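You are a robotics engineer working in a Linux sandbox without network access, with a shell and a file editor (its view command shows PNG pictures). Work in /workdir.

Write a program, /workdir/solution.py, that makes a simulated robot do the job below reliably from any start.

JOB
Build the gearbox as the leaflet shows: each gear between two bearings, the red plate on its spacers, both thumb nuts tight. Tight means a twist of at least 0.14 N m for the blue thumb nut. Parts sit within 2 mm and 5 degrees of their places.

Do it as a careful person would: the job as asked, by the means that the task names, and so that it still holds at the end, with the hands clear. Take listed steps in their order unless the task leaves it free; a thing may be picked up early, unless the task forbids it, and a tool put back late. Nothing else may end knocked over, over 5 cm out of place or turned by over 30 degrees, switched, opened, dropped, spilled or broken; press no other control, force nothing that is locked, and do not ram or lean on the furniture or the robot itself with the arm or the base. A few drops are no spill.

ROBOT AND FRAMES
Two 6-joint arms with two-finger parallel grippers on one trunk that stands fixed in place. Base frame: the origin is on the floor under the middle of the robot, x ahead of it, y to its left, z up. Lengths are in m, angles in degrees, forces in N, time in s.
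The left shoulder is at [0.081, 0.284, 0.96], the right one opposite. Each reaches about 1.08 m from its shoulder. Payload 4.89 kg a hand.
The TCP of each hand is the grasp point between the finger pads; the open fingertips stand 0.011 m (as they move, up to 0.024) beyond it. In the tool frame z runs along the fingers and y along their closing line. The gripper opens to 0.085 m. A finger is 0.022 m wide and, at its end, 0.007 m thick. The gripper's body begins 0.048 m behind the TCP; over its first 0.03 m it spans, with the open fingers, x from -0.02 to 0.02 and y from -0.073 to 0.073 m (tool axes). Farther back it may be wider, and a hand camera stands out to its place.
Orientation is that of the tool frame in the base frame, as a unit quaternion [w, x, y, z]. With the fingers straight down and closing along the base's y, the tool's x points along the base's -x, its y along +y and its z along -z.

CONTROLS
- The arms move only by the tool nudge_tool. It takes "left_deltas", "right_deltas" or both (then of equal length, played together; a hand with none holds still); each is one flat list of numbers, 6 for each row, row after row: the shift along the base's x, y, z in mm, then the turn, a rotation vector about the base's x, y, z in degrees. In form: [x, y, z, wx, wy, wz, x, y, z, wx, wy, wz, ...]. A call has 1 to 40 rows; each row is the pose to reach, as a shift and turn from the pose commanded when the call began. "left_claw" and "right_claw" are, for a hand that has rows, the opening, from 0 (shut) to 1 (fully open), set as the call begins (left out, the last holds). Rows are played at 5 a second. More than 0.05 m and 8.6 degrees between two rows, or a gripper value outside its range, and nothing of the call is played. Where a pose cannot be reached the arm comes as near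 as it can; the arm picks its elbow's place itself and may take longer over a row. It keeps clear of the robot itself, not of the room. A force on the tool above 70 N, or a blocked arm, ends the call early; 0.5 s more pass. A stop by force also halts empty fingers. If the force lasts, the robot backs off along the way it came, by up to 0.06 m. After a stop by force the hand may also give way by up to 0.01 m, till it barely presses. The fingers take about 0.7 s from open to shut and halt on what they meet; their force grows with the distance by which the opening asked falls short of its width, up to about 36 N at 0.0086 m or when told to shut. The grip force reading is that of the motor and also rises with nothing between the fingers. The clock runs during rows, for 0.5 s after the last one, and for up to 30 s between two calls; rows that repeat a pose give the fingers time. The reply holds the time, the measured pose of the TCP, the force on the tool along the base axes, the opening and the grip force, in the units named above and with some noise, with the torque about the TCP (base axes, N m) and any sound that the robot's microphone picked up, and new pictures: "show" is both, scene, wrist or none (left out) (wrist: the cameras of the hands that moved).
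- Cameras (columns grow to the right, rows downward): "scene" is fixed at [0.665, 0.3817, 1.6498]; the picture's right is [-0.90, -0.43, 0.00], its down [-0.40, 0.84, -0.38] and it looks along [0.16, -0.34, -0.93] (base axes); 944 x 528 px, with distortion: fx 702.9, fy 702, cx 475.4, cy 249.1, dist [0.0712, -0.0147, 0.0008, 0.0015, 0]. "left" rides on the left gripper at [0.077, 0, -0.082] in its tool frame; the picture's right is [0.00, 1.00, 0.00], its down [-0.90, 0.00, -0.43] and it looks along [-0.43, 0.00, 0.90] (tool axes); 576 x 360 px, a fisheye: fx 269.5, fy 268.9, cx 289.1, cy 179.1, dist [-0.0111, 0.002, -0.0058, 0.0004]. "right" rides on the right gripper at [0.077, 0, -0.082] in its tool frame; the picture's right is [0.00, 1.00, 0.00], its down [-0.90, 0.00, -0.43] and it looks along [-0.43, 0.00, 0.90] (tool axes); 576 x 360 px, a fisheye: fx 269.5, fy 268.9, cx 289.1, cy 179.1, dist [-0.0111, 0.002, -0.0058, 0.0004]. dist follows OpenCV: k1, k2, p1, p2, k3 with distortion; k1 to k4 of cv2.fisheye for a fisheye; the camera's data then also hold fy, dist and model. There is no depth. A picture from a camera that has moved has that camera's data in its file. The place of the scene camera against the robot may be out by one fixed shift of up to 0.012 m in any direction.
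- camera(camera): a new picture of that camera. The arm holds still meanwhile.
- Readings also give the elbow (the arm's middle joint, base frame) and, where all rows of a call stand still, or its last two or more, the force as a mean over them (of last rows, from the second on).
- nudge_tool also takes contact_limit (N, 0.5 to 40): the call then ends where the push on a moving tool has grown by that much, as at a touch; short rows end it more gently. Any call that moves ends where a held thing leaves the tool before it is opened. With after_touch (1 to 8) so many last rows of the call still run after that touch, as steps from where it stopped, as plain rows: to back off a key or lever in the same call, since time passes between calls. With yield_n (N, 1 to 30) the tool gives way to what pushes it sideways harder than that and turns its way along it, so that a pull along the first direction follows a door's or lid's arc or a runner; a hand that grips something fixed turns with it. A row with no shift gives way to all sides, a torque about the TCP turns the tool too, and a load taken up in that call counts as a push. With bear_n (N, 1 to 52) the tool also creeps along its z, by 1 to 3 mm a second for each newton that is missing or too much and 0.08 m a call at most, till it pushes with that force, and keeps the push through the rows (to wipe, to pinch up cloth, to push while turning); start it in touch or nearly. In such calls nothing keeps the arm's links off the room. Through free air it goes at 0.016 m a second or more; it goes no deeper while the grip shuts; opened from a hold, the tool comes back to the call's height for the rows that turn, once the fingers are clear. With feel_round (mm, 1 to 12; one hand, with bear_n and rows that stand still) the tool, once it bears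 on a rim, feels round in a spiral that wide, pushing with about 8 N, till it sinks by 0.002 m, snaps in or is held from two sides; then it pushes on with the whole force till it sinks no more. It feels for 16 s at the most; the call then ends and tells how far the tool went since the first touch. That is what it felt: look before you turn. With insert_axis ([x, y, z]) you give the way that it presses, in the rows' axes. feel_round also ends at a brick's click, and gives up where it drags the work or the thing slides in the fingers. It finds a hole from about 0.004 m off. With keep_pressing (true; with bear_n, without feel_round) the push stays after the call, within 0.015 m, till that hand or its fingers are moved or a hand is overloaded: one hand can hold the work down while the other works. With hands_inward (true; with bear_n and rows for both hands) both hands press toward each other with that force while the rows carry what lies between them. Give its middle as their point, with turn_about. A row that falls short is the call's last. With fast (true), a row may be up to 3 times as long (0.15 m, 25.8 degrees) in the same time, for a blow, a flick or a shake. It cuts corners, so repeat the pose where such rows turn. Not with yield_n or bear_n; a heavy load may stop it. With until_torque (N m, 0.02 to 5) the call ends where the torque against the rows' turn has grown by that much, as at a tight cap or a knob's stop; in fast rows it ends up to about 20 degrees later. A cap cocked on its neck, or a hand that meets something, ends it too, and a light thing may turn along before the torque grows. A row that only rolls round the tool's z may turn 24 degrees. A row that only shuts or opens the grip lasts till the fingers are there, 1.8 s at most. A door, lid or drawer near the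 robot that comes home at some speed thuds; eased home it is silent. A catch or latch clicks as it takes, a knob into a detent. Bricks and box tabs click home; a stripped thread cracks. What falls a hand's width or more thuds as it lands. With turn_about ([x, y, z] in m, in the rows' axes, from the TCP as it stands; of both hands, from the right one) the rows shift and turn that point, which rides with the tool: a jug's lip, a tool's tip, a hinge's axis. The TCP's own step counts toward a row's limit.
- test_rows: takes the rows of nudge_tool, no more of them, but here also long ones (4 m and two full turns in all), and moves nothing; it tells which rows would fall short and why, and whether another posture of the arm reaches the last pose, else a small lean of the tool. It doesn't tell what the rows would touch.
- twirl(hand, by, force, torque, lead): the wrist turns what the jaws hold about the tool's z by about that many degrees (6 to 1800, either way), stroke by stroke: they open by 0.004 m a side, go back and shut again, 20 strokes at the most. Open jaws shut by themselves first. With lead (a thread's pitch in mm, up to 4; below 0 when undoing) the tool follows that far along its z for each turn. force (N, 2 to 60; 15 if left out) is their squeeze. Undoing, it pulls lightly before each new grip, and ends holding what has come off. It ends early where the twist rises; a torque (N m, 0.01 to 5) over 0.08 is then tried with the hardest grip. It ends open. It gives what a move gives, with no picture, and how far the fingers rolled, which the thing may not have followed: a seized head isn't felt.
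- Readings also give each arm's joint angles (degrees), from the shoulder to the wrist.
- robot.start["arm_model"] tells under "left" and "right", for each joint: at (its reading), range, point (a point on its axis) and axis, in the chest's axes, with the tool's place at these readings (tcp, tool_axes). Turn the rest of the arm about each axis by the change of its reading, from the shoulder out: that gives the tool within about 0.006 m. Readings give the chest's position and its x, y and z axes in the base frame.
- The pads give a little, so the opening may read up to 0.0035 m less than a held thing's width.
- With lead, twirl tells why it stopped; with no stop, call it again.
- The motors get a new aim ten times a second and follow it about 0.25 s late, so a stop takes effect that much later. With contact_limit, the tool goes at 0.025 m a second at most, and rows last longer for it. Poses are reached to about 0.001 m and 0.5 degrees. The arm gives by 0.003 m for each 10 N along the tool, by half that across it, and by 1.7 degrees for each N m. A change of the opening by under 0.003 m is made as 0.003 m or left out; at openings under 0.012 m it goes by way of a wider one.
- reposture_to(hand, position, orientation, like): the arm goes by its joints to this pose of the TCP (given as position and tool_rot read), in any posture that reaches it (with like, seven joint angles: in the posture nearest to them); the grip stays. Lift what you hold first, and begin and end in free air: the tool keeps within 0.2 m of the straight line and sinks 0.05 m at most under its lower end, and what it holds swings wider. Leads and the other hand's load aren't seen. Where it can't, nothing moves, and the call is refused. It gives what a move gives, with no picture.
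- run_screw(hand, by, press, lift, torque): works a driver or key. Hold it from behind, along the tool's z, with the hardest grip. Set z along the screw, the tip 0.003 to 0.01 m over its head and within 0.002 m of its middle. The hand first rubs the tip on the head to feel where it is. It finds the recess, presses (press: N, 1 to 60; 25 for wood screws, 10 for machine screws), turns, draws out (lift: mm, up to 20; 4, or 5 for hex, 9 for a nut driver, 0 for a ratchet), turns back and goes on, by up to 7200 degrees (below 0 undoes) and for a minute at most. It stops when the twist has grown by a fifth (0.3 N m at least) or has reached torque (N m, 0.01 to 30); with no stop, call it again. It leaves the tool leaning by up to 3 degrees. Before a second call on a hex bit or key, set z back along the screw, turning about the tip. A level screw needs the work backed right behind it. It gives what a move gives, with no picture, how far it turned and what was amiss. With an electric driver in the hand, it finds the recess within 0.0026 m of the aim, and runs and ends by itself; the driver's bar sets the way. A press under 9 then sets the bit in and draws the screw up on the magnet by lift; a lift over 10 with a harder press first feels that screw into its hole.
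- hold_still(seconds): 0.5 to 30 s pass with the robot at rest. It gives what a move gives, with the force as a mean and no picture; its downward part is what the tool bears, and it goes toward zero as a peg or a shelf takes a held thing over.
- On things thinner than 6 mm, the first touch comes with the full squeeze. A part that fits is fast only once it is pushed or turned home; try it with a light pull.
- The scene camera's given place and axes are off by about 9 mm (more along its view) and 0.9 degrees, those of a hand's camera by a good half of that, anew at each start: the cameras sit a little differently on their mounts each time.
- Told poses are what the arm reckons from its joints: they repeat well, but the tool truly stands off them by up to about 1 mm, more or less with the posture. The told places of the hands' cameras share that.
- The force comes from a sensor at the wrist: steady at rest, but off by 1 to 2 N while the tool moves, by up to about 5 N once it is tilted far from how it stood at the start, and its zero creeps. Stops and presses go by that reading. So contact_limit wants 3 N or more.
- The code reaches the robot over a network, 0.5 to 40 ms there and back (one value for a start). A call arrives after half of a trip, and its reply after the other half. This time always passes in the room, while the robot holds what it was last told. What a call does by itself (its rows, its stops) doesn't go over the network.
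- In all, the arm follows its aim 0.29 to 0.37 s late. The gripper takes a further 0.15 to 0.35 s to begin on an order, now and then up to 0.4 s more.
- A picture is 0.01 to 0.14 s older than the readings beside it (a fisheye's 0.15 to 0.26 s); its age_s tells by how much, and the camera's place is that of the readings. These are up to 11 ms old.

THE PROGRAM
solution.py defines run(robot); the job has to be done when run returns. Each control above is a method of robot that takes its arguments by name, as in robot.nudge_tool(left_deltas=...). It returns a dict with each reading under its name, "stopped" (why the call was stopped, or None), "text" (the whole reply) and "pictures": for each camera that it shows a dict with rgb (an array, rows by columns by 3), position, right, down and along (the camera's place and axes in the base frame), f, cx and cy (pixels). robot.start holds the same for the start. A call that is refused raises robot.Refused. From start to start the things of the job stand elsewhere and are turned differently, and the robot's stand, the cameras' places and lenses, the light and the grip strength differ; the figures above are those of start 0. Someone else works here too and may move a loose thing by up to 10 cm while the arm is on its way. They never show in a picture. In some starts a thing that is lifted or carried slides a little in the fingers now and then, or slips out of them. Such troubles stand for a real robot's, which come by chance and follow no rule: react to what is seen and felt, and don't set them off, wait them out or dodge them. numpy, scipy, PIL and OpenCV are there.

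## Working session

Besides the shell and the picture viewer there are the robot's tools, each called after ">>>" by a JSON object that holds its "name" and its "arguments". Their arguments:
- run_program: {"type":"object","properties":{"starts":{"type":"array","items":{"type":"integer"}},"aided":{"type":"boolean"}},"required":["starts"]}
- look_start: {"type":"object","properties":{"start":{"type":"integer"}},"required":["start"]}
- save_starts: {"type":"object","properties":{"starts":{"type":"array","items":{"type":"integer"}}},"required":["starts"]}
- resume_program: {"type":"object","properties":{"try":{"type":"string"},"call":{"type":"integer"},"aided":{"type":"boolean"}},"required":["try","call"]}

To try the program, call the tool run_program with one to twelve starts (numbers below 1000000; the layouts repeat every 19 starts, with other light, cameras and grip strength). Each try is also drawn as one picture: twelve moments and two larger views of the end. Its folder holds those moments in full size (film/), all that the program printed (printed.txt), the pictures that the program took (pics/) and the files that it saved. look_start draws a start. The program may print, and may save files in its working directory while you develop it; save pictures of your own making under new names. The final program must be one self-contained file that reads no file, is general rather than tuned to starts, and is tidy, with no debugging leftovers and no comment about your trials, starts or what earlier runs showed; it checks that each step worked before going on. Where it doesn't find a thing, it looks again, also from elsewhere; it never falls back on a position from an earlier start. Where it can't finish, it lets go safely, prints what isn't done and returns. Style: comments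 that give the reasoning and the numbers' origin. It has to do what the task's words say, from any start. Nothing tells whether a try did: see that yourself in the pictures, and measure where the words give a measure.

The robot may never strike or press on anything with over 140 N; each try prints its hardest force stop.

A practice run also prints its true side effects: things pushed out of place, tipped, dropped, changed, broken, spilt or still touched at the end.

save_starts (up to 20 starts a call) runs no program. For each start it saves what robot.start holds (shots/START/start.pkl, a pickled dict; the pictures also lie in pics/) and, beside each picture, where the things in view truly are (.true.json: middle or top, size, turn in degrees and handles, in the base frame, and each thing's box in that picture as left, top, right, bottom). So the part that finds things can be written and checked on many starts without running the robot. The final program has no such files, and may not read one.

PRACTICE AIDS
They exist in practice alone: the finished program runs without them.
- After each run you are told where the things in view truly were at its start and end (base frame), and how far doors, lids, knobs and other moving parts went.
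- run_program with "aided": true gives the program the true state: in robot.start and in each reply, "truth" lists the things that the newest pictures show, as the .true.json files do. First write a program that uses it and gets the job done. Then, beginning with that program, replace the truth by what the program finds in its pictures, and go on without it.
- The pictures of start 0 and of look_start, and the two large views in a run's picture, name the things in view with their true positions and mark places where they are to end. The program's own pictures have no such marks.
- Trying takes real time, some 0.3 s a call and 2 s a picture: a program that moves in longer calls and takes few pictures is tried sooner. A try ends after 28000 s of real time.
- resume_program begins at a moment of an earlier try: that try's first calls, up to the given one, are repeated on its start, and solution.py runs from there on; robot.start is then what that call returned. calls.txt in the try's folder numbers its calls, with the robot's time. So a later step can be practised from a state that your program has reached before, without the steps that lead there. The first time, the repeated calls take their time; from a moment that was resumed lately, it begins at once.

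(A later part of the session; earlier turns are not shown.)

>>> {"name": "run_program", "arguments": {"starts": [1], "aided": true}}

```text
start 1: the program ran to its end; ended at 56 s after 26 calls; force stops 0; side effects: none; picture: runs/002_start1/film.png
truly, at the start (base frame, m): small sealed bearing middle [0.778, 0.236, 0.752], turned -44.0 degrees; small sealed bearing middle [0.79, 0.16, 0.752], turned -90.0 degrees; small gear middle [0.875, 0.225, 0.767], turned -90.0 degrees; small sealed bearing middle [0.718, 0.243, 0.752], turned -177.0 degrees; small sealed bearing middle [0.715, 0.16, 0.752], turned -90.0 degrees; medium gear middle [0.875, 0.155, 0.767], turned -90.0 degrees; large sealed bearing middle [0.79, -0.155, 0.752], turned -90.0 degrees; large sealed bearing middle [0.79, -0.225, 0.752], turned -90.0 degrees; large gear middle [0.875, -0.17, 0.767], turned -90.0 degrees; gearbox top plate middle [0.705, 0.0, 0.76], turned -90.0 degrees; spacer sleeve middle [0.708, -0.12, 0.762], turned -55.0 degrees; spacer sleeve middle [0.645, -0.245, 0.762], turned -128.0 degrees; blue thumb nut middle [0.908, 0.04, 0.755], turned -90.0 degrees; blue thumb nut middle [0.903, -0.029, 0.755], turned -57.0 degrees; gearbox kit board middle [0.79, 0.0, 0.751], turned -90.0 degrees; gearbox base plate middle [0.825, 0.0, 0.777], turned -90.0 degrees
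truly, at the end (base frame, m): small sealed bearing middle [0.778, 0.236, 0.752], turned -44.0 degrees; small sealed bearing middle [0.79, 0.16, 0.752], turned -90.0 degrees; small gear middle [0.875, 0.225, 0.767], turned -90.0 degrees; small sealed bearing middle [0.718, 0.243, 0.752], turned -177.0 degrees; small sealed bearing middle [0.715, 0.16, 0.752], turned -90.0 degrees; medium gear middle [0.875, 0.155, 0.767], turned -90.0 degrees; large sealed bearing middle [0.79, -0.155, 0.752], turned -90.0 degrees; large sealed bearing middle [0.79, -0.225, 0.752], turned -90.0 degrees; large gear middle [0.875, -0.17, 0.767], turned -90.0 degrees; gearbox top plate middle [0.705, 0.0, 0.76], turned -90.0 degrees; spacer sleeve middle [0.708, -0.12, 0.762], turned -55.0 degrees; spacer sleeve middle [0.645, -0.245, 0.762], turned -128.0 degrees; blue thumb nut middle [0.908, 0.04, 0.755], turned -90.0 degrees; blue thumb nut middle [0.903, -0.029, 0.755], turned -57.0 degrees; gearbox base plate middle [0.825, 0.0, 0.777], turned -90.0 degrees; gearbox kit board middle [0.79, 0.0, 0.751], turned -90.0 degrees
 now lies on the row's line, as far along as the tool got [0.1, -0.2, 0.0] 0.0384 36.8
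touch 0.45 [ 0.7001 -0.3599  0.7629] 0.0384 [0.1, -0.2, 0.0]
right to [ 0.7   -0.36   0.775] err [-0.1  0.1 -0.1] [0.   0.   0.23] None [-0.7, -1.1, -0.5] 0.0252 38.6
right to [ 0.7  -0.36  0.74] err [-0.3  0.1 24. ] [0.   0.   0.23] stopped in row 8 (right hand): the force on the tool changed by as much as was asked; the commanded pose now lies on the row's line, as far along as the tool got [-0.2, -0.4, 0.1] 0.0252 40.8
touch 0.3 [ 0.6997 -0.3599  0.764 ] 0.0252 [-0.2, -0.4, 0.1]
right to [ 0.7   -0.36   0.775] err [ 0.5 -0.2 -0.5] [0.   0.   0.23] None [-0.1, -0.8, -1.6] 0.0124 42.6
right to [ 0.7  -0.36  0.74] err [ 0.3 -0.1 24.6] [0.   0.   0.23] stopped in row 7 (right hand): the force on the tool changed by as much as was asked; the commanded pose now lies on the row's line, as far along as the tool got [-0.2, -1.3, 0.8] 0.0124 44.6
touch 0.15 [ 0.7003 -0.3601  0.7646] 0.0124 [-0.2, -1.3, 0.8]
right to [ 0.7   -0.36   0.775] err [ 0.3 -0.3 -0.7] [0.   0.   0.23] None [-0.6, -0.9, -0.3] 0.0 46.5
right to [ 0.7  -0.36  0.74] err [ 0.3  0.  24. ] [0.   0.   0.23] stopped in row 8 (right hand): the force on the tool changed by as much as was asked; the commanded pose now lies on the row's line, as far along as the tool got [-0.3, -0.6, 0.2] 0.0 48.5
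touch 0 [ 0.7003 -0.36    0.764 ] 0.0 [-0.3, -0.6, 0.2]
right to [ 0.65 -0.36  0.95] err [-0.3 -0.8  0. ] [ 0.   -0.11  0.23] None [0.1, -0.2, -1.2] 0.0 50.5
left to [0.85 0.19 0.83] err [-0.6 -0.2  0.4] [0.   0.11 0.  ] None [-0.2, 0.3, 0.8] 0.0852 54.0
left to [0.88 0.05 0.83] err [-0.5  0.2  0.2] [0.11 0.   0.  ] None [-0.3, 0.0, -0.3] 0.0852 55.6
t: 55.6
left_position: [0.8795, 0.0502, 0.8302]
left_tool_rot: [0.0, 0.0, 1.0, 0.001]
left_ft_force: [-0.3, 0.0, -0.3]
left_wrist_torque: [-0.01, -0.03, 0.01]
left_finger_gap: 0.0852
left_grip_force: 0.1
left_joint angles: [15.7, 69.8, 0.0, 25.3, 95.0, 90.1, 15.8]
left_elbow: [0.442, 0.3049, 1.1068]
right_position: [0.6494, -0.3606, 0.95]
right_tool_rot: [0.0, -0.002, 1.0, 0.0]
right_ft_force: [-0.7, -0.6, -0.8]
right_wrist_torque: [0.06, -0.11, -0.01]
right_finger_gap: 0.0
right_grip_force: 30.3
right_joint angles: [-7.3, 17.2, 0.0, 99.1, 116.3, 90.0, -7.5]
right_elbow: [0.1861, -0.429, 1.366]
left joints allow a turn about the tool's z of: [190.0, -160.0]
chest position: [-0.0002, -0.0001, 0.9599]
chest axes: [[1.0, -0.0001, 0.0001], [0.0001, 1.0, 0.0], [-0.0001, 0.0, 1.0]]
```

```bash
cd /workdir; ls runs/002_start1 runs/002_start1/pics; cut -c1-330 runs/002_start1/printed.txt | head -52; head -5 runs/002_start1/calls.txt | cut -c1-300; cat > mont.py <<'E'
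import sys,cv2,numpy as np,glob
out=sys.argv[1];sc=float(sys.argv[2]);nc=int(sys.argv[3]);fs=sys.argv[4:]
ims=[]
for f in fs:
    im=cv2.resize(cv2.imread(f),None,fx=sc,fy=sc,interpolation=cv2.INTER_CUBIC)
    cv2.putText(im,f.split('/')[-1],(4,14),0,0.5,(0,255,255),1);ims.append(im)
h=max(i.shape[0] for i in ims);w=max(i.shape[1] for i in ims)
ims=[cv2.copyMakeBorder(i,0,h-i.shape[0],0,w-i.shape[1],0) for i in ims]
while len(ims)%nc: ims.append(np.zeros_like(ims[0]))
cv2.imwrite(out,np.vstack([np.hstack(ims[i:i+nc]) for i in range(0,len(ims),nc)]))
E
python3 mont.py v/a.png 1.6 2 $(ls runs/002_start1/pics/*.png | grep -v 000_ | head -6);python3 mont.py v/b.png 1.6 2 $(ls runs/002_start1/pics/*.png | grep -v 000_ | tail -n +7)
```

```text
runs/002_start1:
calls.txt
film
film.png
pics
printed.txt
solution.py

runs/002_start1/pics:
000_left.json
000_left.png
000_right.json
000_right.png
000_scene.json
000_scene.png
001_right.json
001_right.png
002_right.json
002_right.png
003_right.json
003_right.png
005_right.json
005_right.png
007_right.json
007_right.png
009_right.json
009_right.png
010_right.json
010_right.png
024_right.json
024_right.png
029_right.json
029_right.png
033_left.json
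033_left.png
035_left.json
035_left.png
/workdir/runs/002_start1 ['.link', 'solution.py', 'printed.txt', 'pics'] True
[{'name': 'small sealed bearing', 'centre': [0.778, 0.236, 0.752], 'size': [0.022, 0.022, 0.008], 'yaw': -44.0, 'tilt': 0, 'foot_top_z': [0.748, 0.756]}, {'name': 'small sealed bearing', 'centre': [0.79, 0.16, 0.752], 'size': [0.022, 0.022, 0.008], 'yaw': -90.0, 'tilt': 0, 'foot_top_z': [0.748, 0.756]}, {'name': 'small gear', 'c
right to [0.825 0.    0.9  ] err [-0.5  0.4 -0.3] [-0.11  0.    0.11] None [0.3, -1.2, -0.3] 0.0852 2.7
t: 2.7
left_position: [0.5761, 0.3212, 1.0878]
left_tool_rot: [0.0, 0.0, 1.0, 0.0]
left_ft_force: [-0.1, 0.1, -0.3]
left_wrist_torque: [-0.02, 0.0, 0.0]
left_finger_gap: 0.0852
left_grip_force: 0.0
left_joint angles: [-3.9, 2.6, 0.0, 95.4, 98.0, 90.0, -3.9]
left_elbow: [0.08, 0.414, 1.3852]
right_position: [0.8245, 0.0004, 0.8997]
right_tool_rot: [0.0, -0.001, 1.0, -0.001]
right_ft_force: [0.3, -1.2, -0.3]
right_wrist_torque: [0.18, 0.0, 0.01]
right_finger_gap: 0.0852
right_grip_force: 0.0
right_joint angles: [20.0, 60.8, 0.0, 33.0, 93.7, 90.1, 19.9]
right_elbow: [0.4061, -0.2871, 1.167]
right joints allow a turn about the tool's z of: [150.0, -190.0]
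chest position: [0.0, 0.0, 0.9599]
chest axes: [[1.0, 0.0002, 0.0], [-0.0002, 1.0, -0.0001], [0.0, 0.0001, 1.0]]
dict_keys(['stopped', 'text', 't', 'left_position', 'left_tool_rot', 'left_ft_force', 'left_wrist_torque', 'left_finger_gap', 'left_grip_force', 'left_joint angles', 'left_elbow', 'right_position', 'right_tool_rot', 'right_ft_force', 'right_wrist_torque', 'right_finger_gap', 'right_grip_force', 'right_joint angles', 'right_elbow
right to [0.825 0.    0.83 ] err [-0.1  0.3  0.3] [0. 0. 0.] None [0.1, -0.4, -0.2] 0.0852 4.0
right to [0.825 0.    0.83 ] err [-0.1  0.5  0.2] [0.   0.16 0.16] None [0.5, -0.8, 0.0] 0.0852 7.0
right to [0.825 0.    0.79 ] err [-0.3 -0.2 -0.3] [0.   0.16 0.  ] None [-0.2, -0.1, 0.2] 0.0852 8.1
right to [0.825 0.    0.86 ] err [-0.2 -0.2 -0.3] [ 0.16 -0.   -0.16] None [-0.3, -0.4, -1.2] 0.0852 9.3
right to [ 0.875 -0.17   0.83 ] err [-0.2 -0.2  0.4] [0.11 0.   0.11] None [0.4, -0.5, -0.7] 0.0852 12.3
right to [0.72 0.   0.82] err [ 0.   0.1 -0.1] [ 0.   -0.11  0.23] None [-0.2, -0.7, -1.0] 0.0852 14.6
right to [ 0.72 -0.18  0.82] err [-0.5  0.   0.5] [0.23 0.   0.23] None [-0.1, -0.1, -0.6] 0.0852 16.4
right to [ 0.7  -0.36  0.82] err [-0.2 -0.1 -0.3] [0.23 0.   0.23] None [0.0, 0.0, -0.4] 0.0852 18.4
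right to [ 0.7   -0.36   0.775] err [-0.3 -0.3  0.1] [0.11 0.   0.23] None [-0.1, -0.6, -0.2] 0.0852 20.4
right to [ 0.7  -0.36  0.74] err [ 0.   0.4 11.1] [0.   0.   0.23] stopped in row 15 (right hand): the force on the tool changed by as much as was asked; the commanded pose now lies on the row's line, as far along as the tool got [-0.9, -0.6, 0.4] 0.0852 23.9
touch 1 [ 0.7    -0.3596  0.7511] 0.0852 [-0.9, -0.6, 0.4]
t: 23.9
left_position: [0.5761, 0.3209, 1.0879]
left_tool_rot: [0.0, 0.0, 1.0, 0.0]
left_ft_force: [-0.7, 0.5, -0.1]
left_wrist_torque: [-0.07, -0.1, 0.01]
left_finger_gap: 0.0852
left_grip_force: 0.1
left_joint angles: [-3.9, 2.7, 0.0, 95.4, 98.0, 90.0, -3.9]
left_elbow: [0.08, 0.414, 1.3852]
right_position: [0.7, -0.3596, 0.7511]
right_tool_rot: [0.0, -0.002, 1.0, 0.0]
right_ft_force: [-0.9, -0.6, 0.4]
right_wrist_torque: [0.05, -0.13, 0.01]
right_finger_gap: 0.0852
right_grip_force: 0.2
right_joint angles: [-6.7, 39.5, 0.0, 99.3, 138.7, 90.0, -6.9]
right_elbow: [0.3291, -0.4449, 1.2881]
1 2.7 s nudge_tool
2 4.0 s nudge_tool
3 7.0 s nudge_tool
4 8.1 s nudge_tool
5 9.3 s nudge_tool
```

View /workdir/v/a.png

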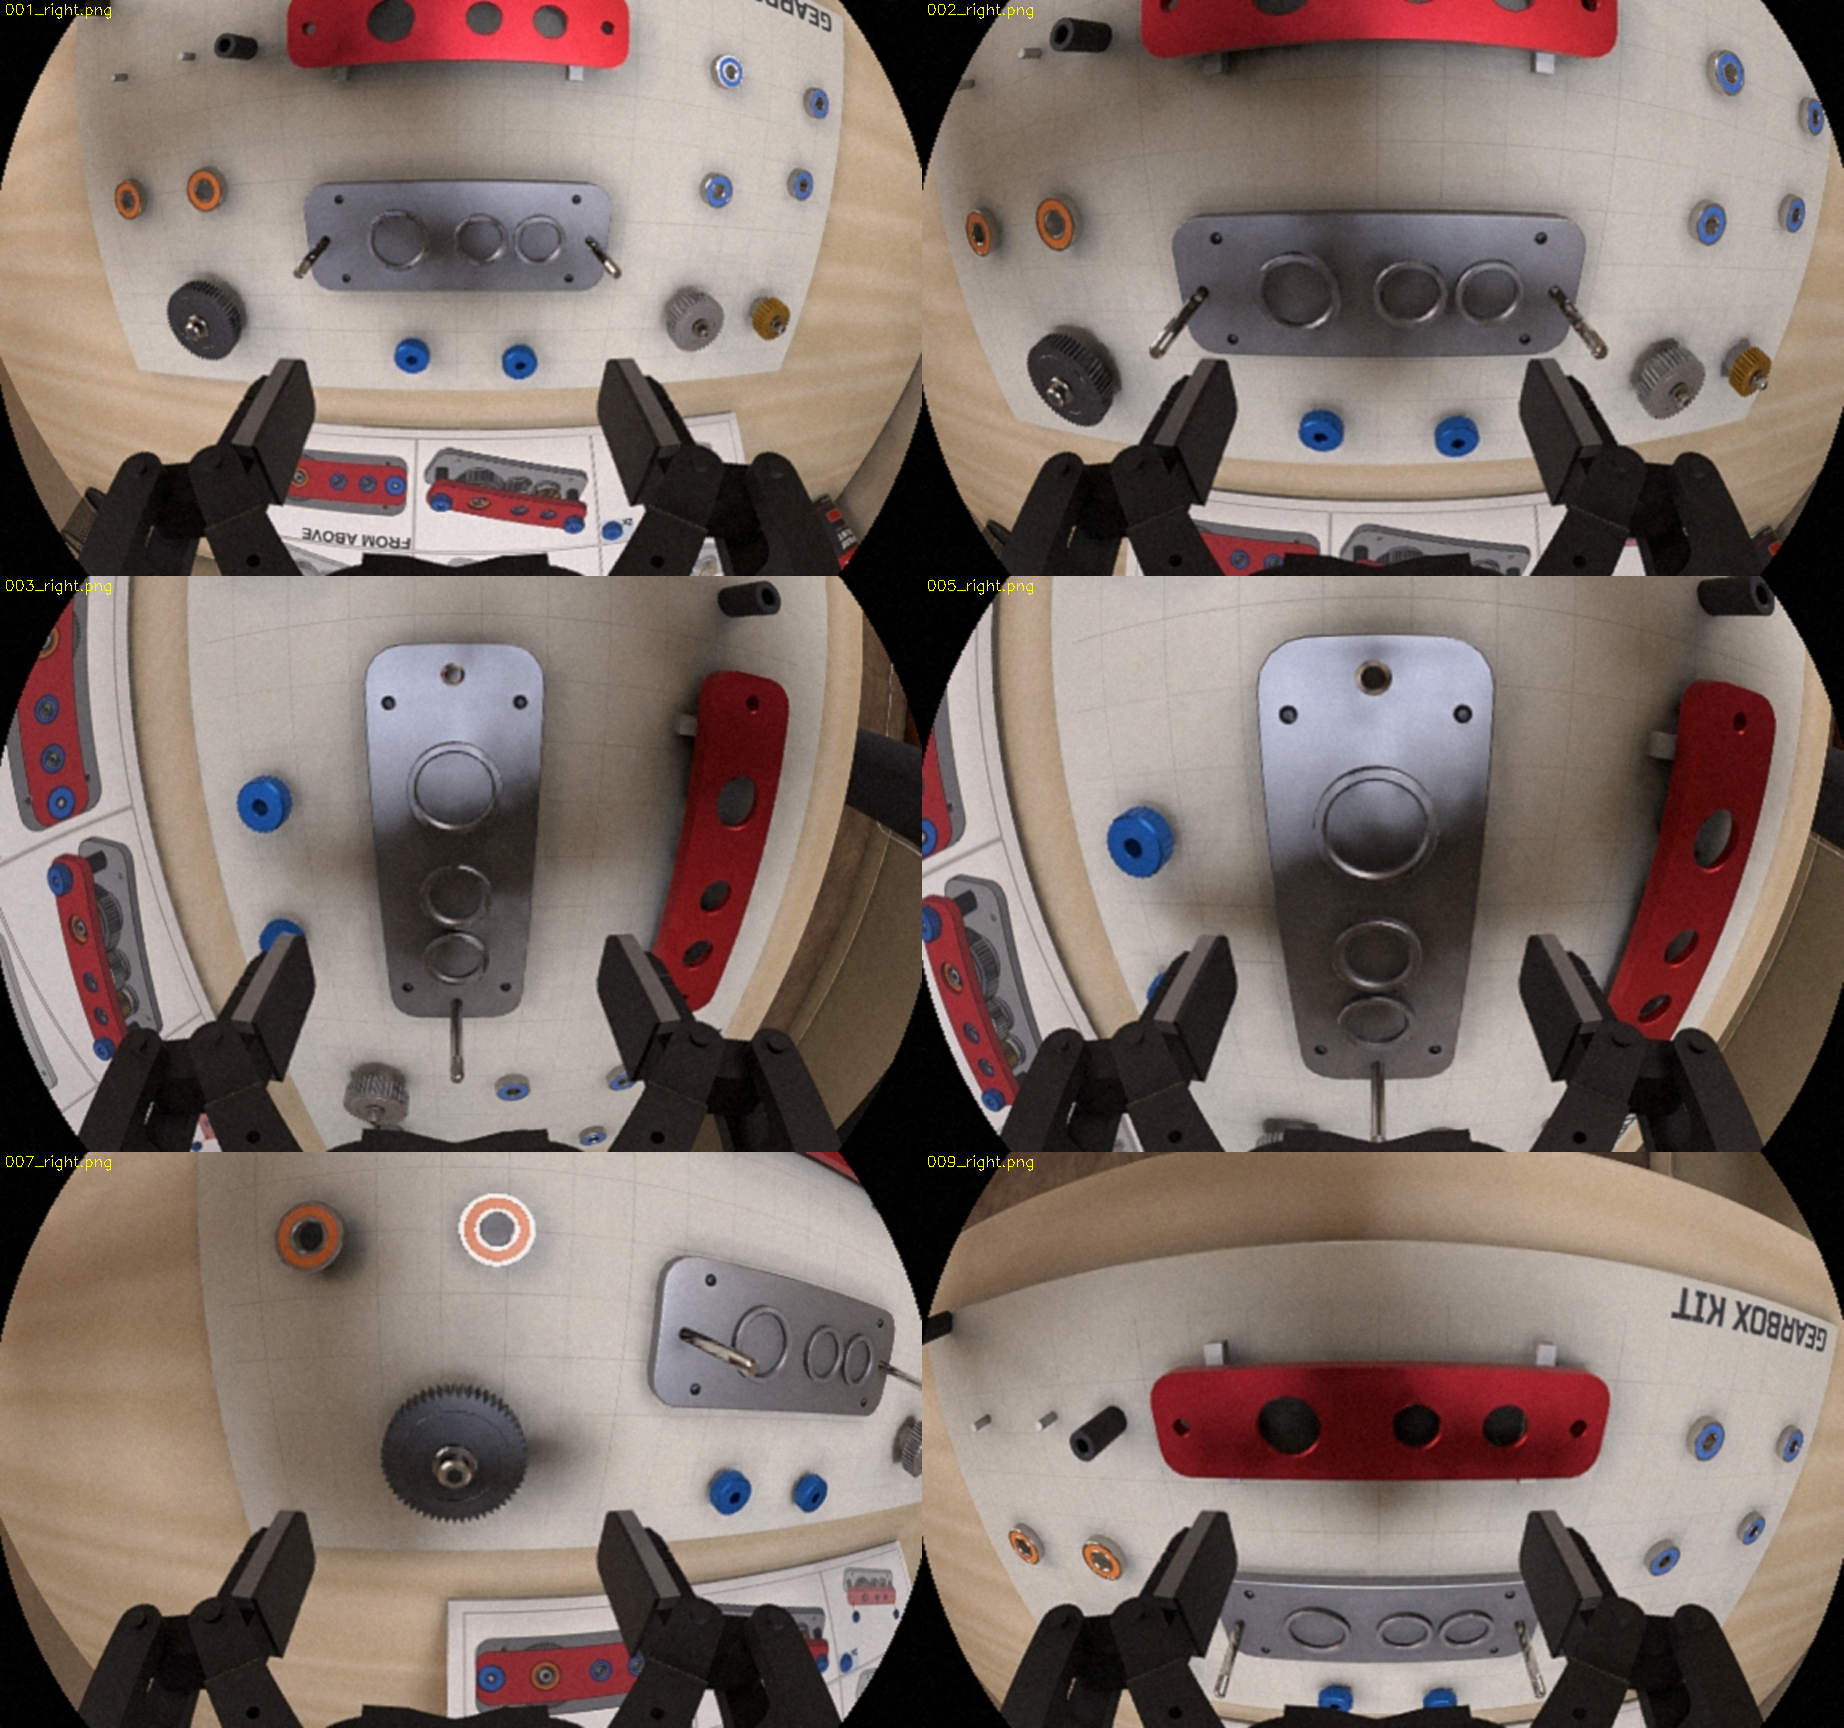

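View /workdir/v/b.png

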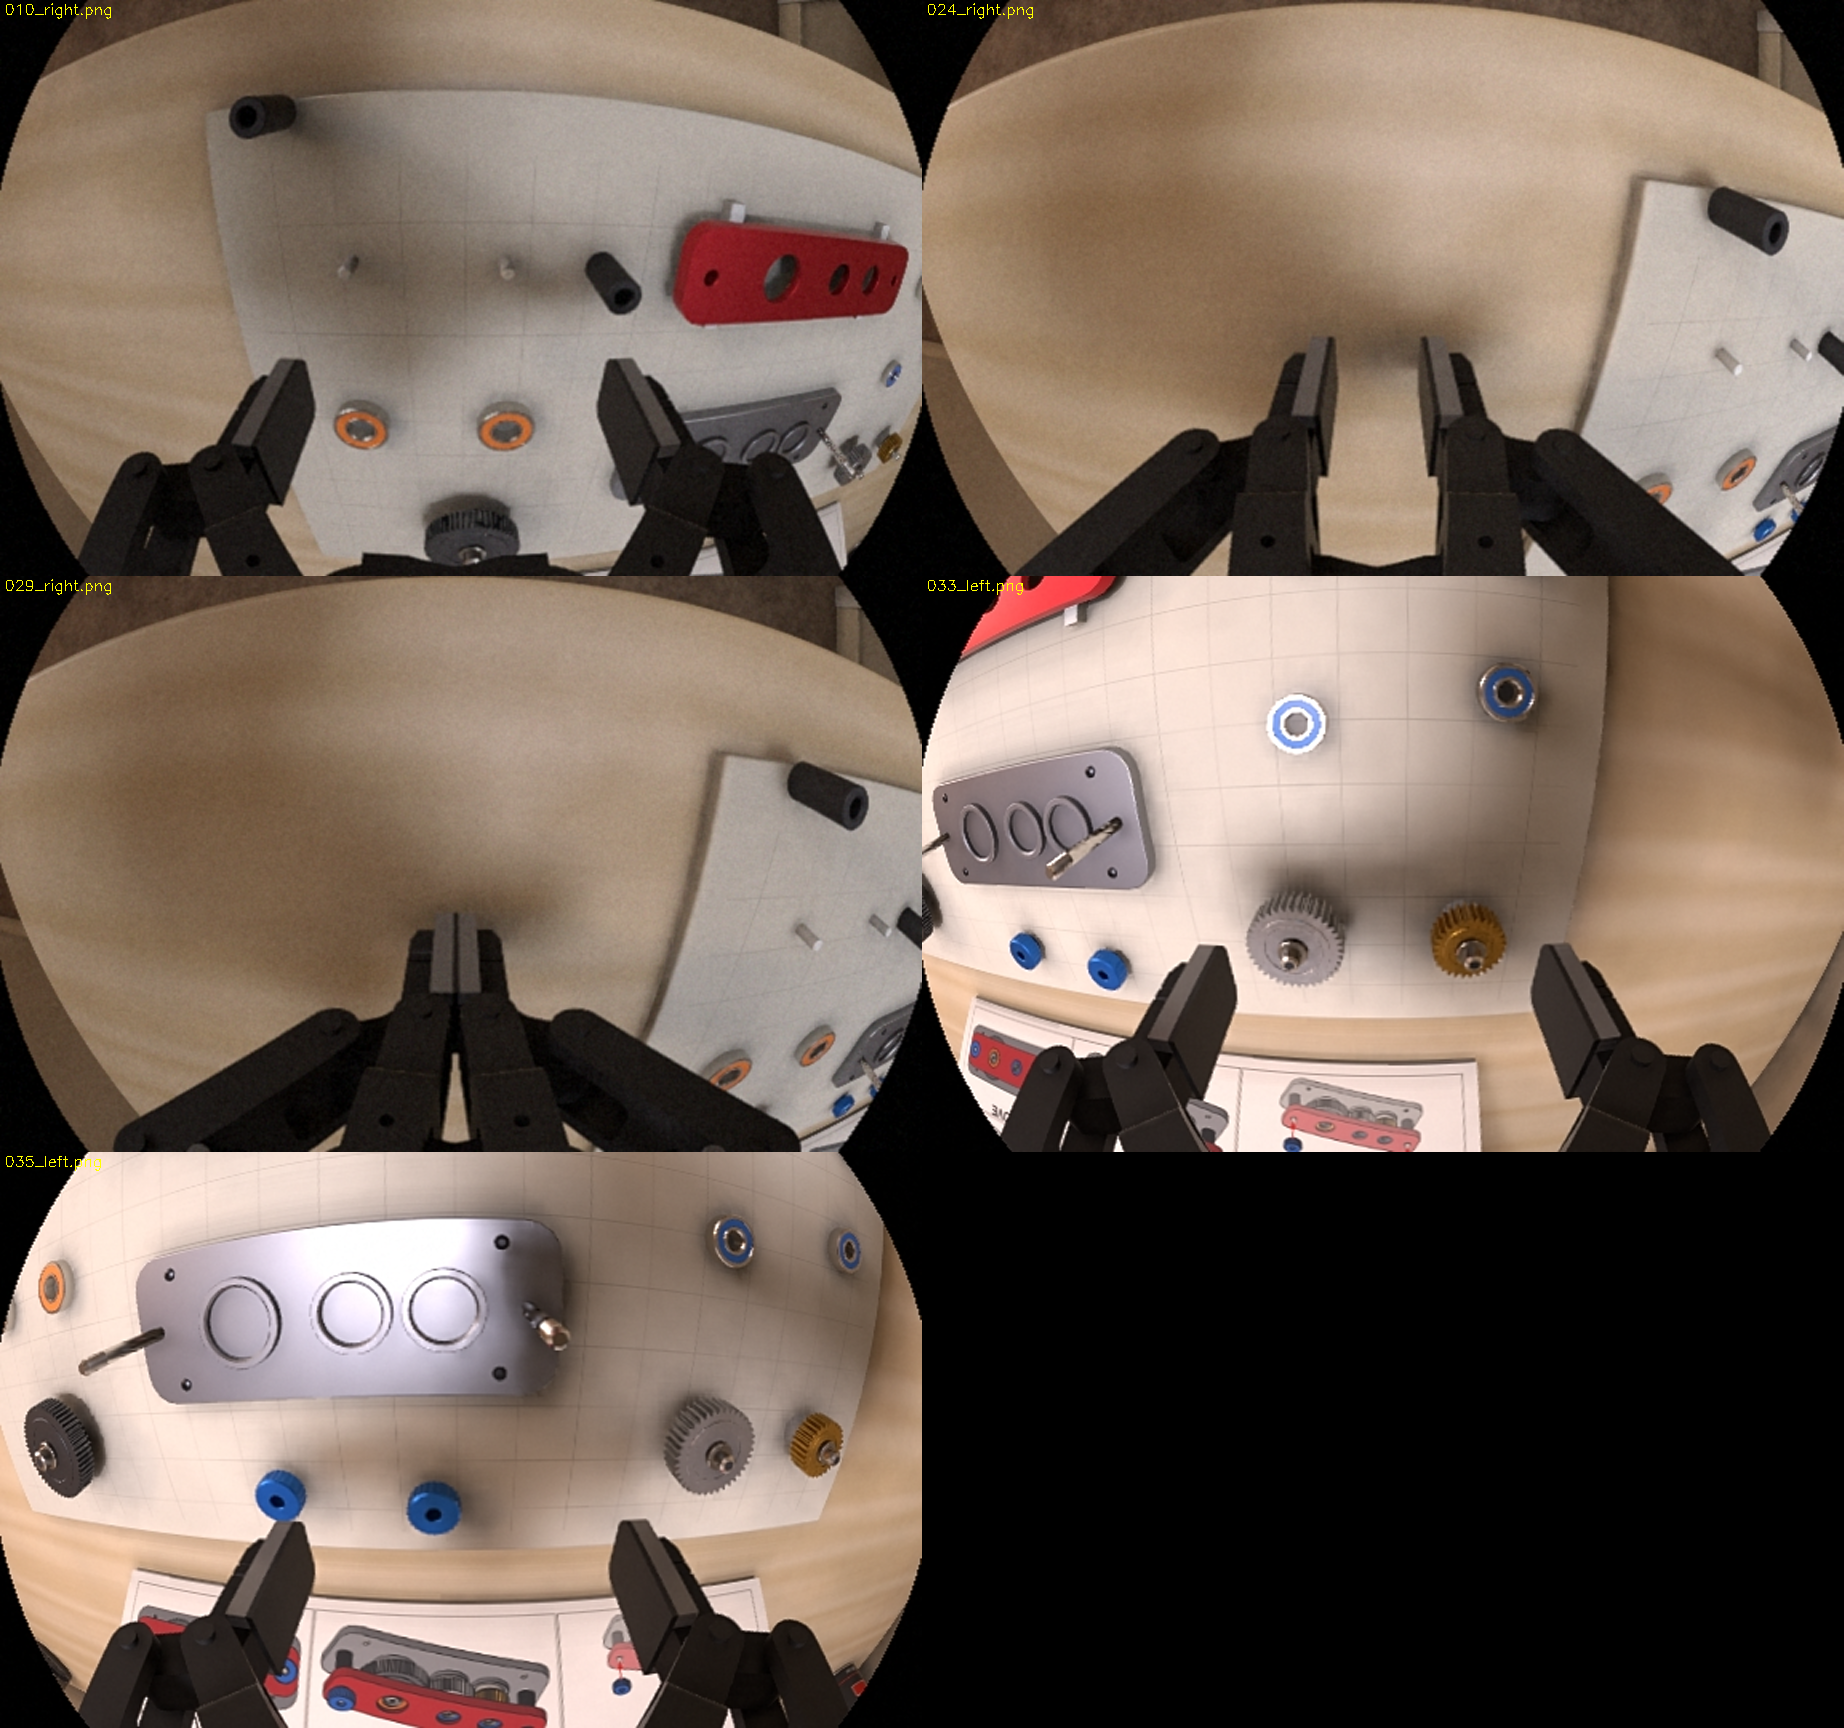

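```bash
cd /workdir; grep touch runs/002_start1/printed.txt; cat runs/002_start1/pics/003_right.json; echo; cat > dev.py <<'E'
import json,cv2,numpy as np
from scipy.spatial.transform import Rotation as Rot
class Cam:
    def __init__(s,d,rgb=None):
        s.d=d;s.rgb=rgb
        s.p=np.array(d['position'],float);M=np.array([d['right'],d['down'],d['along']],float).T
        u,_,vt=np.linalg.svd(M);s.R=u@vt
        s.f=np.array([d['f'],d.get('fy',d['f'])]);s.c=np.array([d['cx'],d['cy']]);s.k=np.array(d['dist']);s.fish=d['model']=='fisheye'
    def proj(s,P):
        q=(np.asarray(P,float)-s.p)@s.R
        x,y,z=q[...,0],q[...,1],q[...,2];k=s.k
        if s.fish:
            r=np.hypot(x,y)+1e-12;t=np.arctan2(r,z);t2=t*t
            g=t*(1+t2*(k[0]+t2*(k[1]+t2*(k[2]+t2*k[3]))))/r
            u,v=x*g,y*g
        else:
            x=x/z;y=y/z;r2=x*x+y*y;g=1+r2*(k[0]+r2*(k[1]+r2*k[4]))
            u=x*g+2*k[2]*x*y+k[3]*(r2+2*x*x);v=y*g+k[2]*(r2+2*y*y)+2*k[3]*x*y
        return np.stack([u,v],-1)*s.f+s.c
    def top(s,c,z,half,res):
        xs=c[0]-np.arange(-half[0],half[0]+1e-9,res);ys=c[1]-np.arange(-half[1],half[1]+1e-9,res)
        X,Y=np.meshgrid(xs,ys,indexing='ij')
        uv=s.proj(np.stack([X,Y,np.full_like(X,z)],-1)).astype(np.float32)
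        return cv2.remap(s.rgb,uv[...,0],uv[...,1],cv2.INTER_CUBIC)
def load(f):
    f=f.replace('.png','')
    return Cam(json.load(open(f+'.json')),cv2.imread(f+'.png')[...,::-1].copy())
E
python3 -c "
from dev import *
o=[]
for n in ('002_right','003_right','005_right','035_left'):
    c=load('runs/002_start1/pics/'+n)
    o.append(c.top([0.825,0],0.756,[0.04,0.1],0.0002))
cv2.imwrite('v/a.png',np.vstack(o)[...,::-1])
"
```

```text
touch 1 [ 0.7    -0.3596  0.7511] 0.0852 [-0.9, -0.6, 0.4]
touch 0.75 [ 0.7005 -0.3601  0.758 ] 0.0644 [0.2, 0.0, 0.4]
touch 0.6 [ 0.6996 -0.3598  0.7608] 0.0512 [0.3, 0.4, 0.0]
touch 0.45 [ 0.7001 -0.3599  0.7629] 0.0384 [0.1, -0.2, 0.0]
touch 0.3 [ 0.6997 -0.3599  0.764 ] 0.0252 [-0.2, -0.4, 0.1]
touch 0.15 [ 0.7003 -0.3601  0.7646] 0.0124 [-0.2, -1.3, 0.8]
touch 0 [ 0.7003 -0.36    0.764 ] 0.0 [-0.3, -0.6, 0.2]
{"position": [0.8246, -0.076, 0.9118], "right": [-1.0, -0.003, 0.0026], "down": [-0.0015, 0.9023, 0.4311], "along": [-0.0037, 0.4311, -0.9023], "f": 269.5, "cx": 289.1, "cy": 179.1, "fy": 268.9, "dist": [-0.0111, 0.002, -0.0058, 0.0004], "model": "fisheye", "age_s": 0.217}
```

View /workdir/v/a.png

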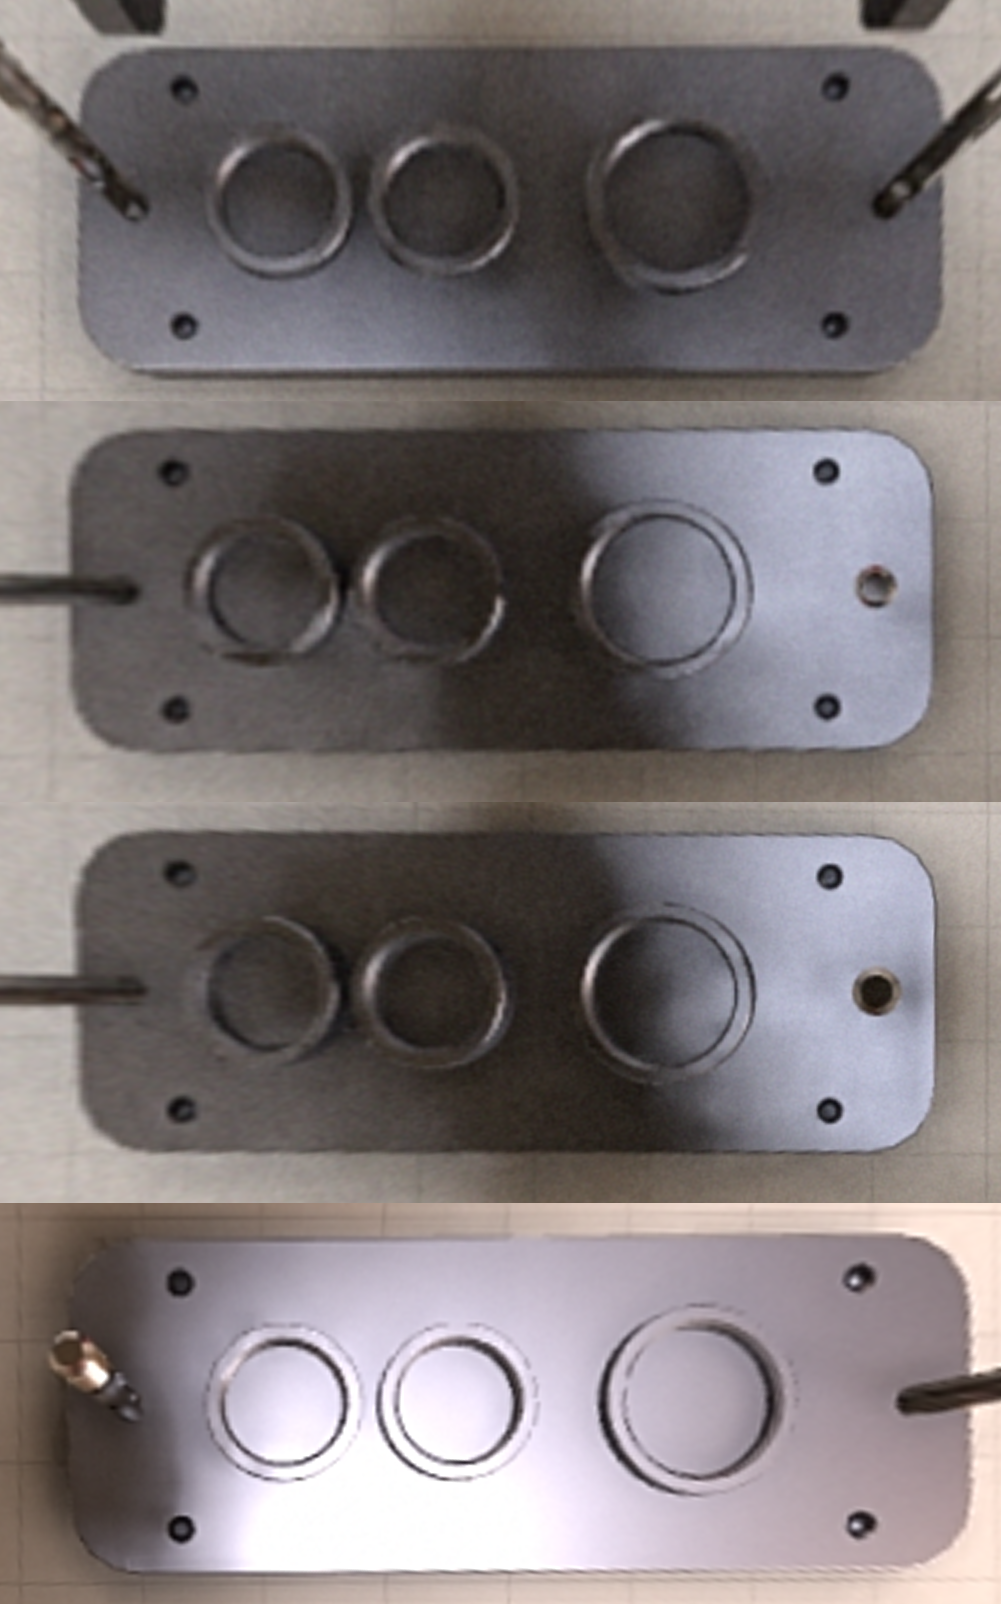

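```bash
cd /workdir
cat > xlib.py <<'E'
import numpy as np, os, sys, pickle
from scipy.spatial.transform import Rotation as Rot
DOWN=np.diag([-1.,1,-1])
def q2R(q): return Rot.from_quat([q[1],q[2],q[3],q[0]]).as_matrix()
def Rz(d): return Rot.from_euler('z',d,degrees=True).as_matrix()
def Ry(d): return Rot.from_euler('y',d,degrees=True).as_matrix()
def Rx(d): return Rot.from_euler('x',d,degrees=True).as_matrix()
LOG=[]
class H:
    def __init__(s,robot,name):
        s.r=robot;s.n=name;s.upd(robot.start);s.cp=s.p.copy();s.cR=s.R.copy()
    def upd(s,o):
        s.o=o
        s.p=np.array(o[s.n+'_position']);s.R=q2R(o[s.n+'_tool_rot']);s.F=np.array(o[s.n+'_ft_force']);s.gap=o[s.n+'_finger_gap']
    def go(s,p,R=None,claw=None,step=0.03,hold=0,quiet=False,**k):
        R=s.cR if R is None else R
        d=np.array(p)-s.cp; w=Rot.from_matrix(R@s.cR.T).as_rotvec(degrees=True)
        n=int(max(1,np.ceil(np.linalg.norm(d)/step),np.ceil(np.linalg.norm(w)/8)))
        rows=[np.r_[d*1000,w]*(i+1)/n for i in range(n)]+[np.r_[d*1000,w]]*hold
        a={s.n+'_deltas':[float(x) for x in np.ravel(rows)]}
        if claw is not None:a[s.n+'_claw']=claw
        o=s.r.nudge_tool(**a,**k);s.upd(o)
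        s.cp=np.array(p,float);s.cR=R
        snd=[l for l in o['text'].split('\n') if not l.startswith(('t:','left','right','chest'))]
        if not quiet: print(s.n[0],np.round(p,4),'err',np.round((s.p-s.cp)*1000,1),np.round(Rot.from_matrix(s.R@s.cR.T).as_rotvec(degrees=True),1),o[s.n+'_ft_force'],o[s.n+'_finger_gap'],o[s.n+'_grip_force'],o['t'],[x[:110] for x in snd])
        if o['stopped'] or 'bear_n' in k: s.cp=s.p.copy()
        if o.get('pictures'): s.keep(o)
        return o
    def keep(s,o):
        LOG.append({k:v for k,v in o.items()});pickle.dump(LOG,open('log.pkl','wb'))
    def pic(s,name=None):
        o=s.r.camera(camera=name or s.n);s.keep(o);return o
E
cat > solution.py <<'E'
import sys; sys.path.insert(0,'/workdir')
from xlib import *
def run(robot):
    r=H(robot,'right');l=H(robot,'left')
    B=np.array([0.825,0,0.756])
    cam=np.array([0.077,0,-0.082]);al=np.array([-0.43,0,0.90])
    for h,sg in((r,1),(l,-1)):
        home=h.p.copy()
        h.go([0.75,-0.05*sg,0.95],DOWN)
        for yaw,ty,tx,d in [(0,0,0,.17),(0,0,0,.22),(45,0,0,.17),(90,0,0,.17),(90,-20,0,.17),(90,0,20,.17),(90,0,-20,.17),(0,-25,0,.17),(0,0,20,.17),(0,0,-20,.17),(-45,0,0,.17),(-90,0,0,.17),(-90,-20,0,.17),(-90,0,20,.17),(-90,0,0,.2)]:
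            R=Rx(tx)@Ry(ty)@Rz(yaw)@DOWN
            p=B-R@(cam+al*d)
            p[2]=max(p[2],0.835)
            o=h.go(p,R,hold=2,show='wrist')
        o=h.pic();print(o.keys())
        h.go([0.75,-0.05*sg,0.95],DOWN)
        h.go(home,DOWN)
E
```

```text
(no output)
```

>>> {"name": "run_program", "arguments": {"starts": [1]}}

```text
start 1: the program ran to its end; ended at 79 s after 38 calls; force stops 0; side effects: none; picture: runs/003_start1/film.png
truly, at the start (base frame, m): small sealed bearing middle [0.778, 0.236, 0.752], turned -44.0 degrees; small sealed bearing middle [0.79, 0.16, 0.752], turned -90.0 degrees; small gear middle [0.875, 0.225, 0.767], turned -90.0 degrees; small sealed bearing middle [0.718, 0.243, 0.752], turned -177.0 degrees; small sealed bearing middle [0.715, 0.16, 0.752], turned -90.0 degrees; medium gear middle [0.875, 0.155, 0.767], turned -90.0 degrees; large sealed bearing middle [0.79, -0.155, 0.752], turned -90.0 degrees; large sealed bearing middle [0.79, -0.225, 0.752], turned -90.0 degrees; large gear middle [0.875, -0.17, 0.767], turned -90.0 degrees; gearbox top plate middle [0.705, 0.0, 0.76], turned -90.0 degrees; spacer sleeve middle [0.708, -0.12, 0.762], turned -55.0 degrees; spacer sleeve middle [0.645, -0.245, 0.762], turned -128.0 degrees; blue thumb nut middle [0.908, 0.04, 0.755], turned -90.0 degrees; blue thumb nut middle [0.903, -0.029, 0.755], turned -57.0 degrees; gearbox kit board middle [0.79, 0.0, 0.751], turned -90.0 degrees; gearbox base plate middle [0.825, 0.0, 0.777], turned -90.0 degrees
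truly, at the end (base frame, m): small sealed bearing middle [0.778, 0.236, 0.752], turned -44.0 degrees; small sealed bearing middle [0.79, 0.16, 0.752], turned -90.0 degrees; small gear middle [0.875, 0.225, 0.767], turned -90.0 degrees; small sealed bearing middle [0.718, 0.243, 0.752], turned -177.0 degrees; small sealed bearing middle [0.715, 0.16, 0.752], turned -90.0 degrees; medium gear middle [0.875, 0.155, 0.767], turned -90.0 degrees; large sealed bearing middle [0.79, -0.155, 0.752], turned -90.0 degrees; large sealed bearing middle [0.79, -0.225, 0.752], turned -90.0 degrees; large gear middle [0.875, -0.17, 0.767], turned -90.0 degrees; gearbox top plate middle [0.705, 0.0, 0.76], turned -90.0 degrees; spacer sleeve middle [0.708, -0.12, 0.762], turned -55.0 degrees; spacer sleeve middle [0.645, -0.245, 0.762], turned -128.0 degrees; blue thumb nut middle [0.908, 0.04, 0.755], turned -90.0 degrees; blue thumb nut middle [0.903, -0.029, 0.755], turned -57.0 degrees; gearbox kit board middle [0.79, 0.0, 0.751], turned -90.0 degrees; gearbox base plate middle [0.825, 0.0, 0.777], turned -90.0 degrees
-0.2] 0.0852 0.1 26.8 []
r [ 0.825  -0.0039  0.835 ] err [-0.9 -5.1 -0.3] [-4.1 -0.1 -0. ] [0.9, -0.4, 0.0] 0.0852 0.0 29.1 []
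r [ 0.8007 -0.0039  0.835 ] err [-0.9 -5.3  0. ] [-3.8  0.2 -1.5] [1.0, 0.3, -0.8] 0.0852 0.0 30.7 []
r [ 0.825  -0.0279  0.835 ] err [-0.3 -4.9 -0.3] [-4.1  0.3 -0.1] [-0.2, 0.4, -0.6] 0.0852 0.1 32.6 []
r [0.825 0.009 0.854] err [-1.1 -4.8 -0.7] [-4.1  0.1  0.1] [0.1, -0.8, -1.2] 0.0852 0.1 34.2 []
dict_keys(['stopped', 'text', 'taken', 'pictures'])
r [ 0.75 -0.05  0.95] err [-0.8 -5.4 -0.8] [-0.3 -4.1  0. ] [-0.1, -0.7, -0.5] 0.0852 0.1 37.3 []
r [ 0.706  -0.2421  1.0015] err [-1.3 -4.9  0.4] [-0.3 -4.2 -0.1] [-0.4, -0.5, -0.4] 0.0852 0.0 39.3 []
l [0.75 0.05 0.95] err [-0.5 -0.7 -0.2] [0.1 0.1 0. ] [-0.2, 0.5, 0.7] 0.0852 0.0 42.3 []
l [0.8289 0.     0.835 ] err [-1.   0.1  0.2] [0. 0. 0.] [0.1, 0.3, -0.6] 0.0852 0.1 44.4 []
l [0.8074 0.     0.872 ] err [-0.4 -0.1  0.1] [0. 0. 0.] [0.0, 0.3, 0.3] 0.0852 0.1 45.8 []
l [0.8278 0.0028 0.835 ] err [-0.1 -0.1 -0.4] [ 0.   0.  -0.1] [-0.3, -0.1, -0.1] 0.0852 0.2 48.0 []
l [0.825  0.0039 0.835 ] err [-0.4  0.1  0.1] [0. 0. 0.] [0.3, 0.0, 0.3] 0.0852 0.0 50.3 []
l [0.8007 0.0039 0.835 ] err [-0.2 -0.5  0.3] [ 0.  -0.  -0.1] [0.1, 0.5, -0.3] 0.0852 0.0 51.9 []
l [ 0.825  -0.0206  0.835 ] err [-2.2  1.6  0. ] [-1.2 -1.2 -0.5] [0.0, 0.0, -0.7] 0.0852 0.1 53.5 []
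l [0.825  0.0279 0.835 ] err [-3.2  2.  -0.2] [-1.1 -1.3  0.7] [1.2, -0.3, 0.5] 0.0852 0.1 55.6 []
l [0.7985 0.     0.835 ] err [-2.7  2.3 -0.6] [-1.1  1.1 -0.1] [0.6, 0.7, -0.6] 0.0852 0.1 59.3 []
l [ 0.8289 -0.0243  0.835 ] err [-5.2  3.1  0.3] [-2.5 -1.1  0. ] [0.0, 0.2, -0.4] 0.0852 0.0 60.7 []
l [0.8289 0.0243 0.835 ] err [-5.3  4.5 -0.2] [-2.3 -0.5  0.7] [0.6, -0.6, 0.3] 0.0852 0.0 62.8 []
l [ 0.8278 -0.0028  0.835 ] err [-5.5  4.  -0.3] [-2.2  1.   0.6] [-0.1, 0.3, -0.3] 0.0852 0.0 65.3 []
l [ 0.825  -0.0039  0.835 ] err [-5.3  4.9 -0.8] [-0.9  2.3  0.3] [0.0, 0.2, 0.2] 0.0852 0.1 67.5 []
l [ 0.8007 -0.0039  0.835 ] err [-5.3  4.1 -0.1] [-0.7  2.3  0.2] [0.3, 0.7, -0.7] 0.0852 0.1 69.2 []
l [ 0.825  -0.0279  0.835 ] err [-7.8  6.7 -0.4] [-2.6  0.2  0.5] [-0.3, 0.4, -0.3] 0.0852 0.0 70.7 []
l [0.825 0.009 0.854] err [-8.4  6.7 -0.6] [-2.4  0.8  0.8] [0.2, -0.1, 0.1] 0.0852 0.0 72.4 []
dict_keys(['stopped', 'text', 'taken', 'pictures'])
l [0.75 0.05 0.95] err [-8.   7.  -0.1] [-0.6 -2.6  0.8] [0.8, 0.3, -0.5] 0.0852 0.1 75.5 []
l [0.5761 0.3209 1.0879] err [-8.   6.5 -0.6] [-0.7 -2.5  0.8] [0.2, -0.1, 0.2] 0.0852 0.0 78.5 []
```

```bash
cd /workdir; cut -c1-260 runs/003_start1/printed.txt | head -16; python3 mont.py v/a.png 0.8 4 $(ls runs/003_start1/pics/*right.png | grep -v 000_)
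```

```text
r [ 0.75 -0.05  0.95] err [-0.3  0.6  0.3] [-0.1  0.   0. ] [0.0, -0.6, -1.1] 0.0852 0.0 2.0 []
r [0.8289 0.     0.835 ] err [-0.4 -0.  -0.5] [0.  0.  0.1] [0.3, -0.3, 0.0] 0.0852 0.0 4.1 []
r [0.8074 0.     0.872 ] err [0.  0.3 0.2] [ 0.  -0.1  0. ] [0.1, -0.3, -0.4] 0.0852 0.0 5.5 []
r [0.8278 0.0028 0.835 ] err [-0.5  0.5 -0.5] [0. 0. 0.] [0.3, -0.3, -0.3] 0.0852 0.1 7.7 []
r [0.825  0.0039 0.835 ] err [0.1 0.1 0.2] [-0.1  0.1  0. ] [0.2, -0.4, -0.9] 0.0852 0.1 10.0 []
r [0.8007 0.0039 0.835 ] err [-0.3 -0.4  0.1] [ 0.1 -0.1  0. ] [0.8, 0.1, -0.9] 0.0852 0.1 11.6 []
r [ 0.825  -0.0206  0.835 ] err [-0.4  0.4  0.1] [ 0.  -0.3 -0.2] [-1.1, 0.2, -0.6] 0.0852 0.1 13.5 []
r [0.825  0.0279 0.835 ] err [-1.1 -6.1  0.2] [4.1 0.  0. ] [0.5, -0.5, -0.6] 0.0852 0.1 16.1 []
r [0.7985 0.     0.835 ] err [-1.3 -5.2 -0.5] [ 0.  -4.1 -0.1] [1.5, -0.4, -1.0] 0.0852 0.1 20.5 []
r [ 0.8289 -0.0243  0.835 ] err [-0.6 -5.5  0.3] [-0.4 -3.8 -1.5] [-0.4, 0.0, -0.3] 0.0852 0.1 22.4 []
r [0.8289 0.0243 0.835 ] err [-0.9 -5.2 -0.6] [ 0.1 -4.   1.3] [0.3, -1.3, 0.4] 0.0852 0.1 24.4 []
r [ 0.8278 -0.0028  0.835 ] err [-0.8 -5.5 -0.2] [-2.9 -2.9 -0.1] [0.3, -0.7, -0.2] 0.0852 0.1 26.8 []
r [ 0.825  -0.0039  0.835 ] err [-0.9 -5.1 -0.3] [-4.1 -0.1 -0. ] [0.9, -0.4, 0.0] 0.0852 0.0 29.1 []
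r [ 0.8007 -0.0039  0.835 ] err [-0.9 -5.3  0. ] [-3.8  0.2 -1.5] [1.0, 0.3, -0.8] 0.0852 0.0 30.7 []
r [ 0.825  -0.0279  0.835 ] err [-0.3 -4.9 -0.3] [-4.1  0.3 -0.1] [-0.2, 0.4, -0.6] 0.0852 0.1 32.6 []
r [0.825 0.009 0.854] err [-1.1 -4.8 -0.7] [-4.1  0.1  0.1] [0.1, -0.8, -1.2] 0.0852 0.1 34.2 []
```

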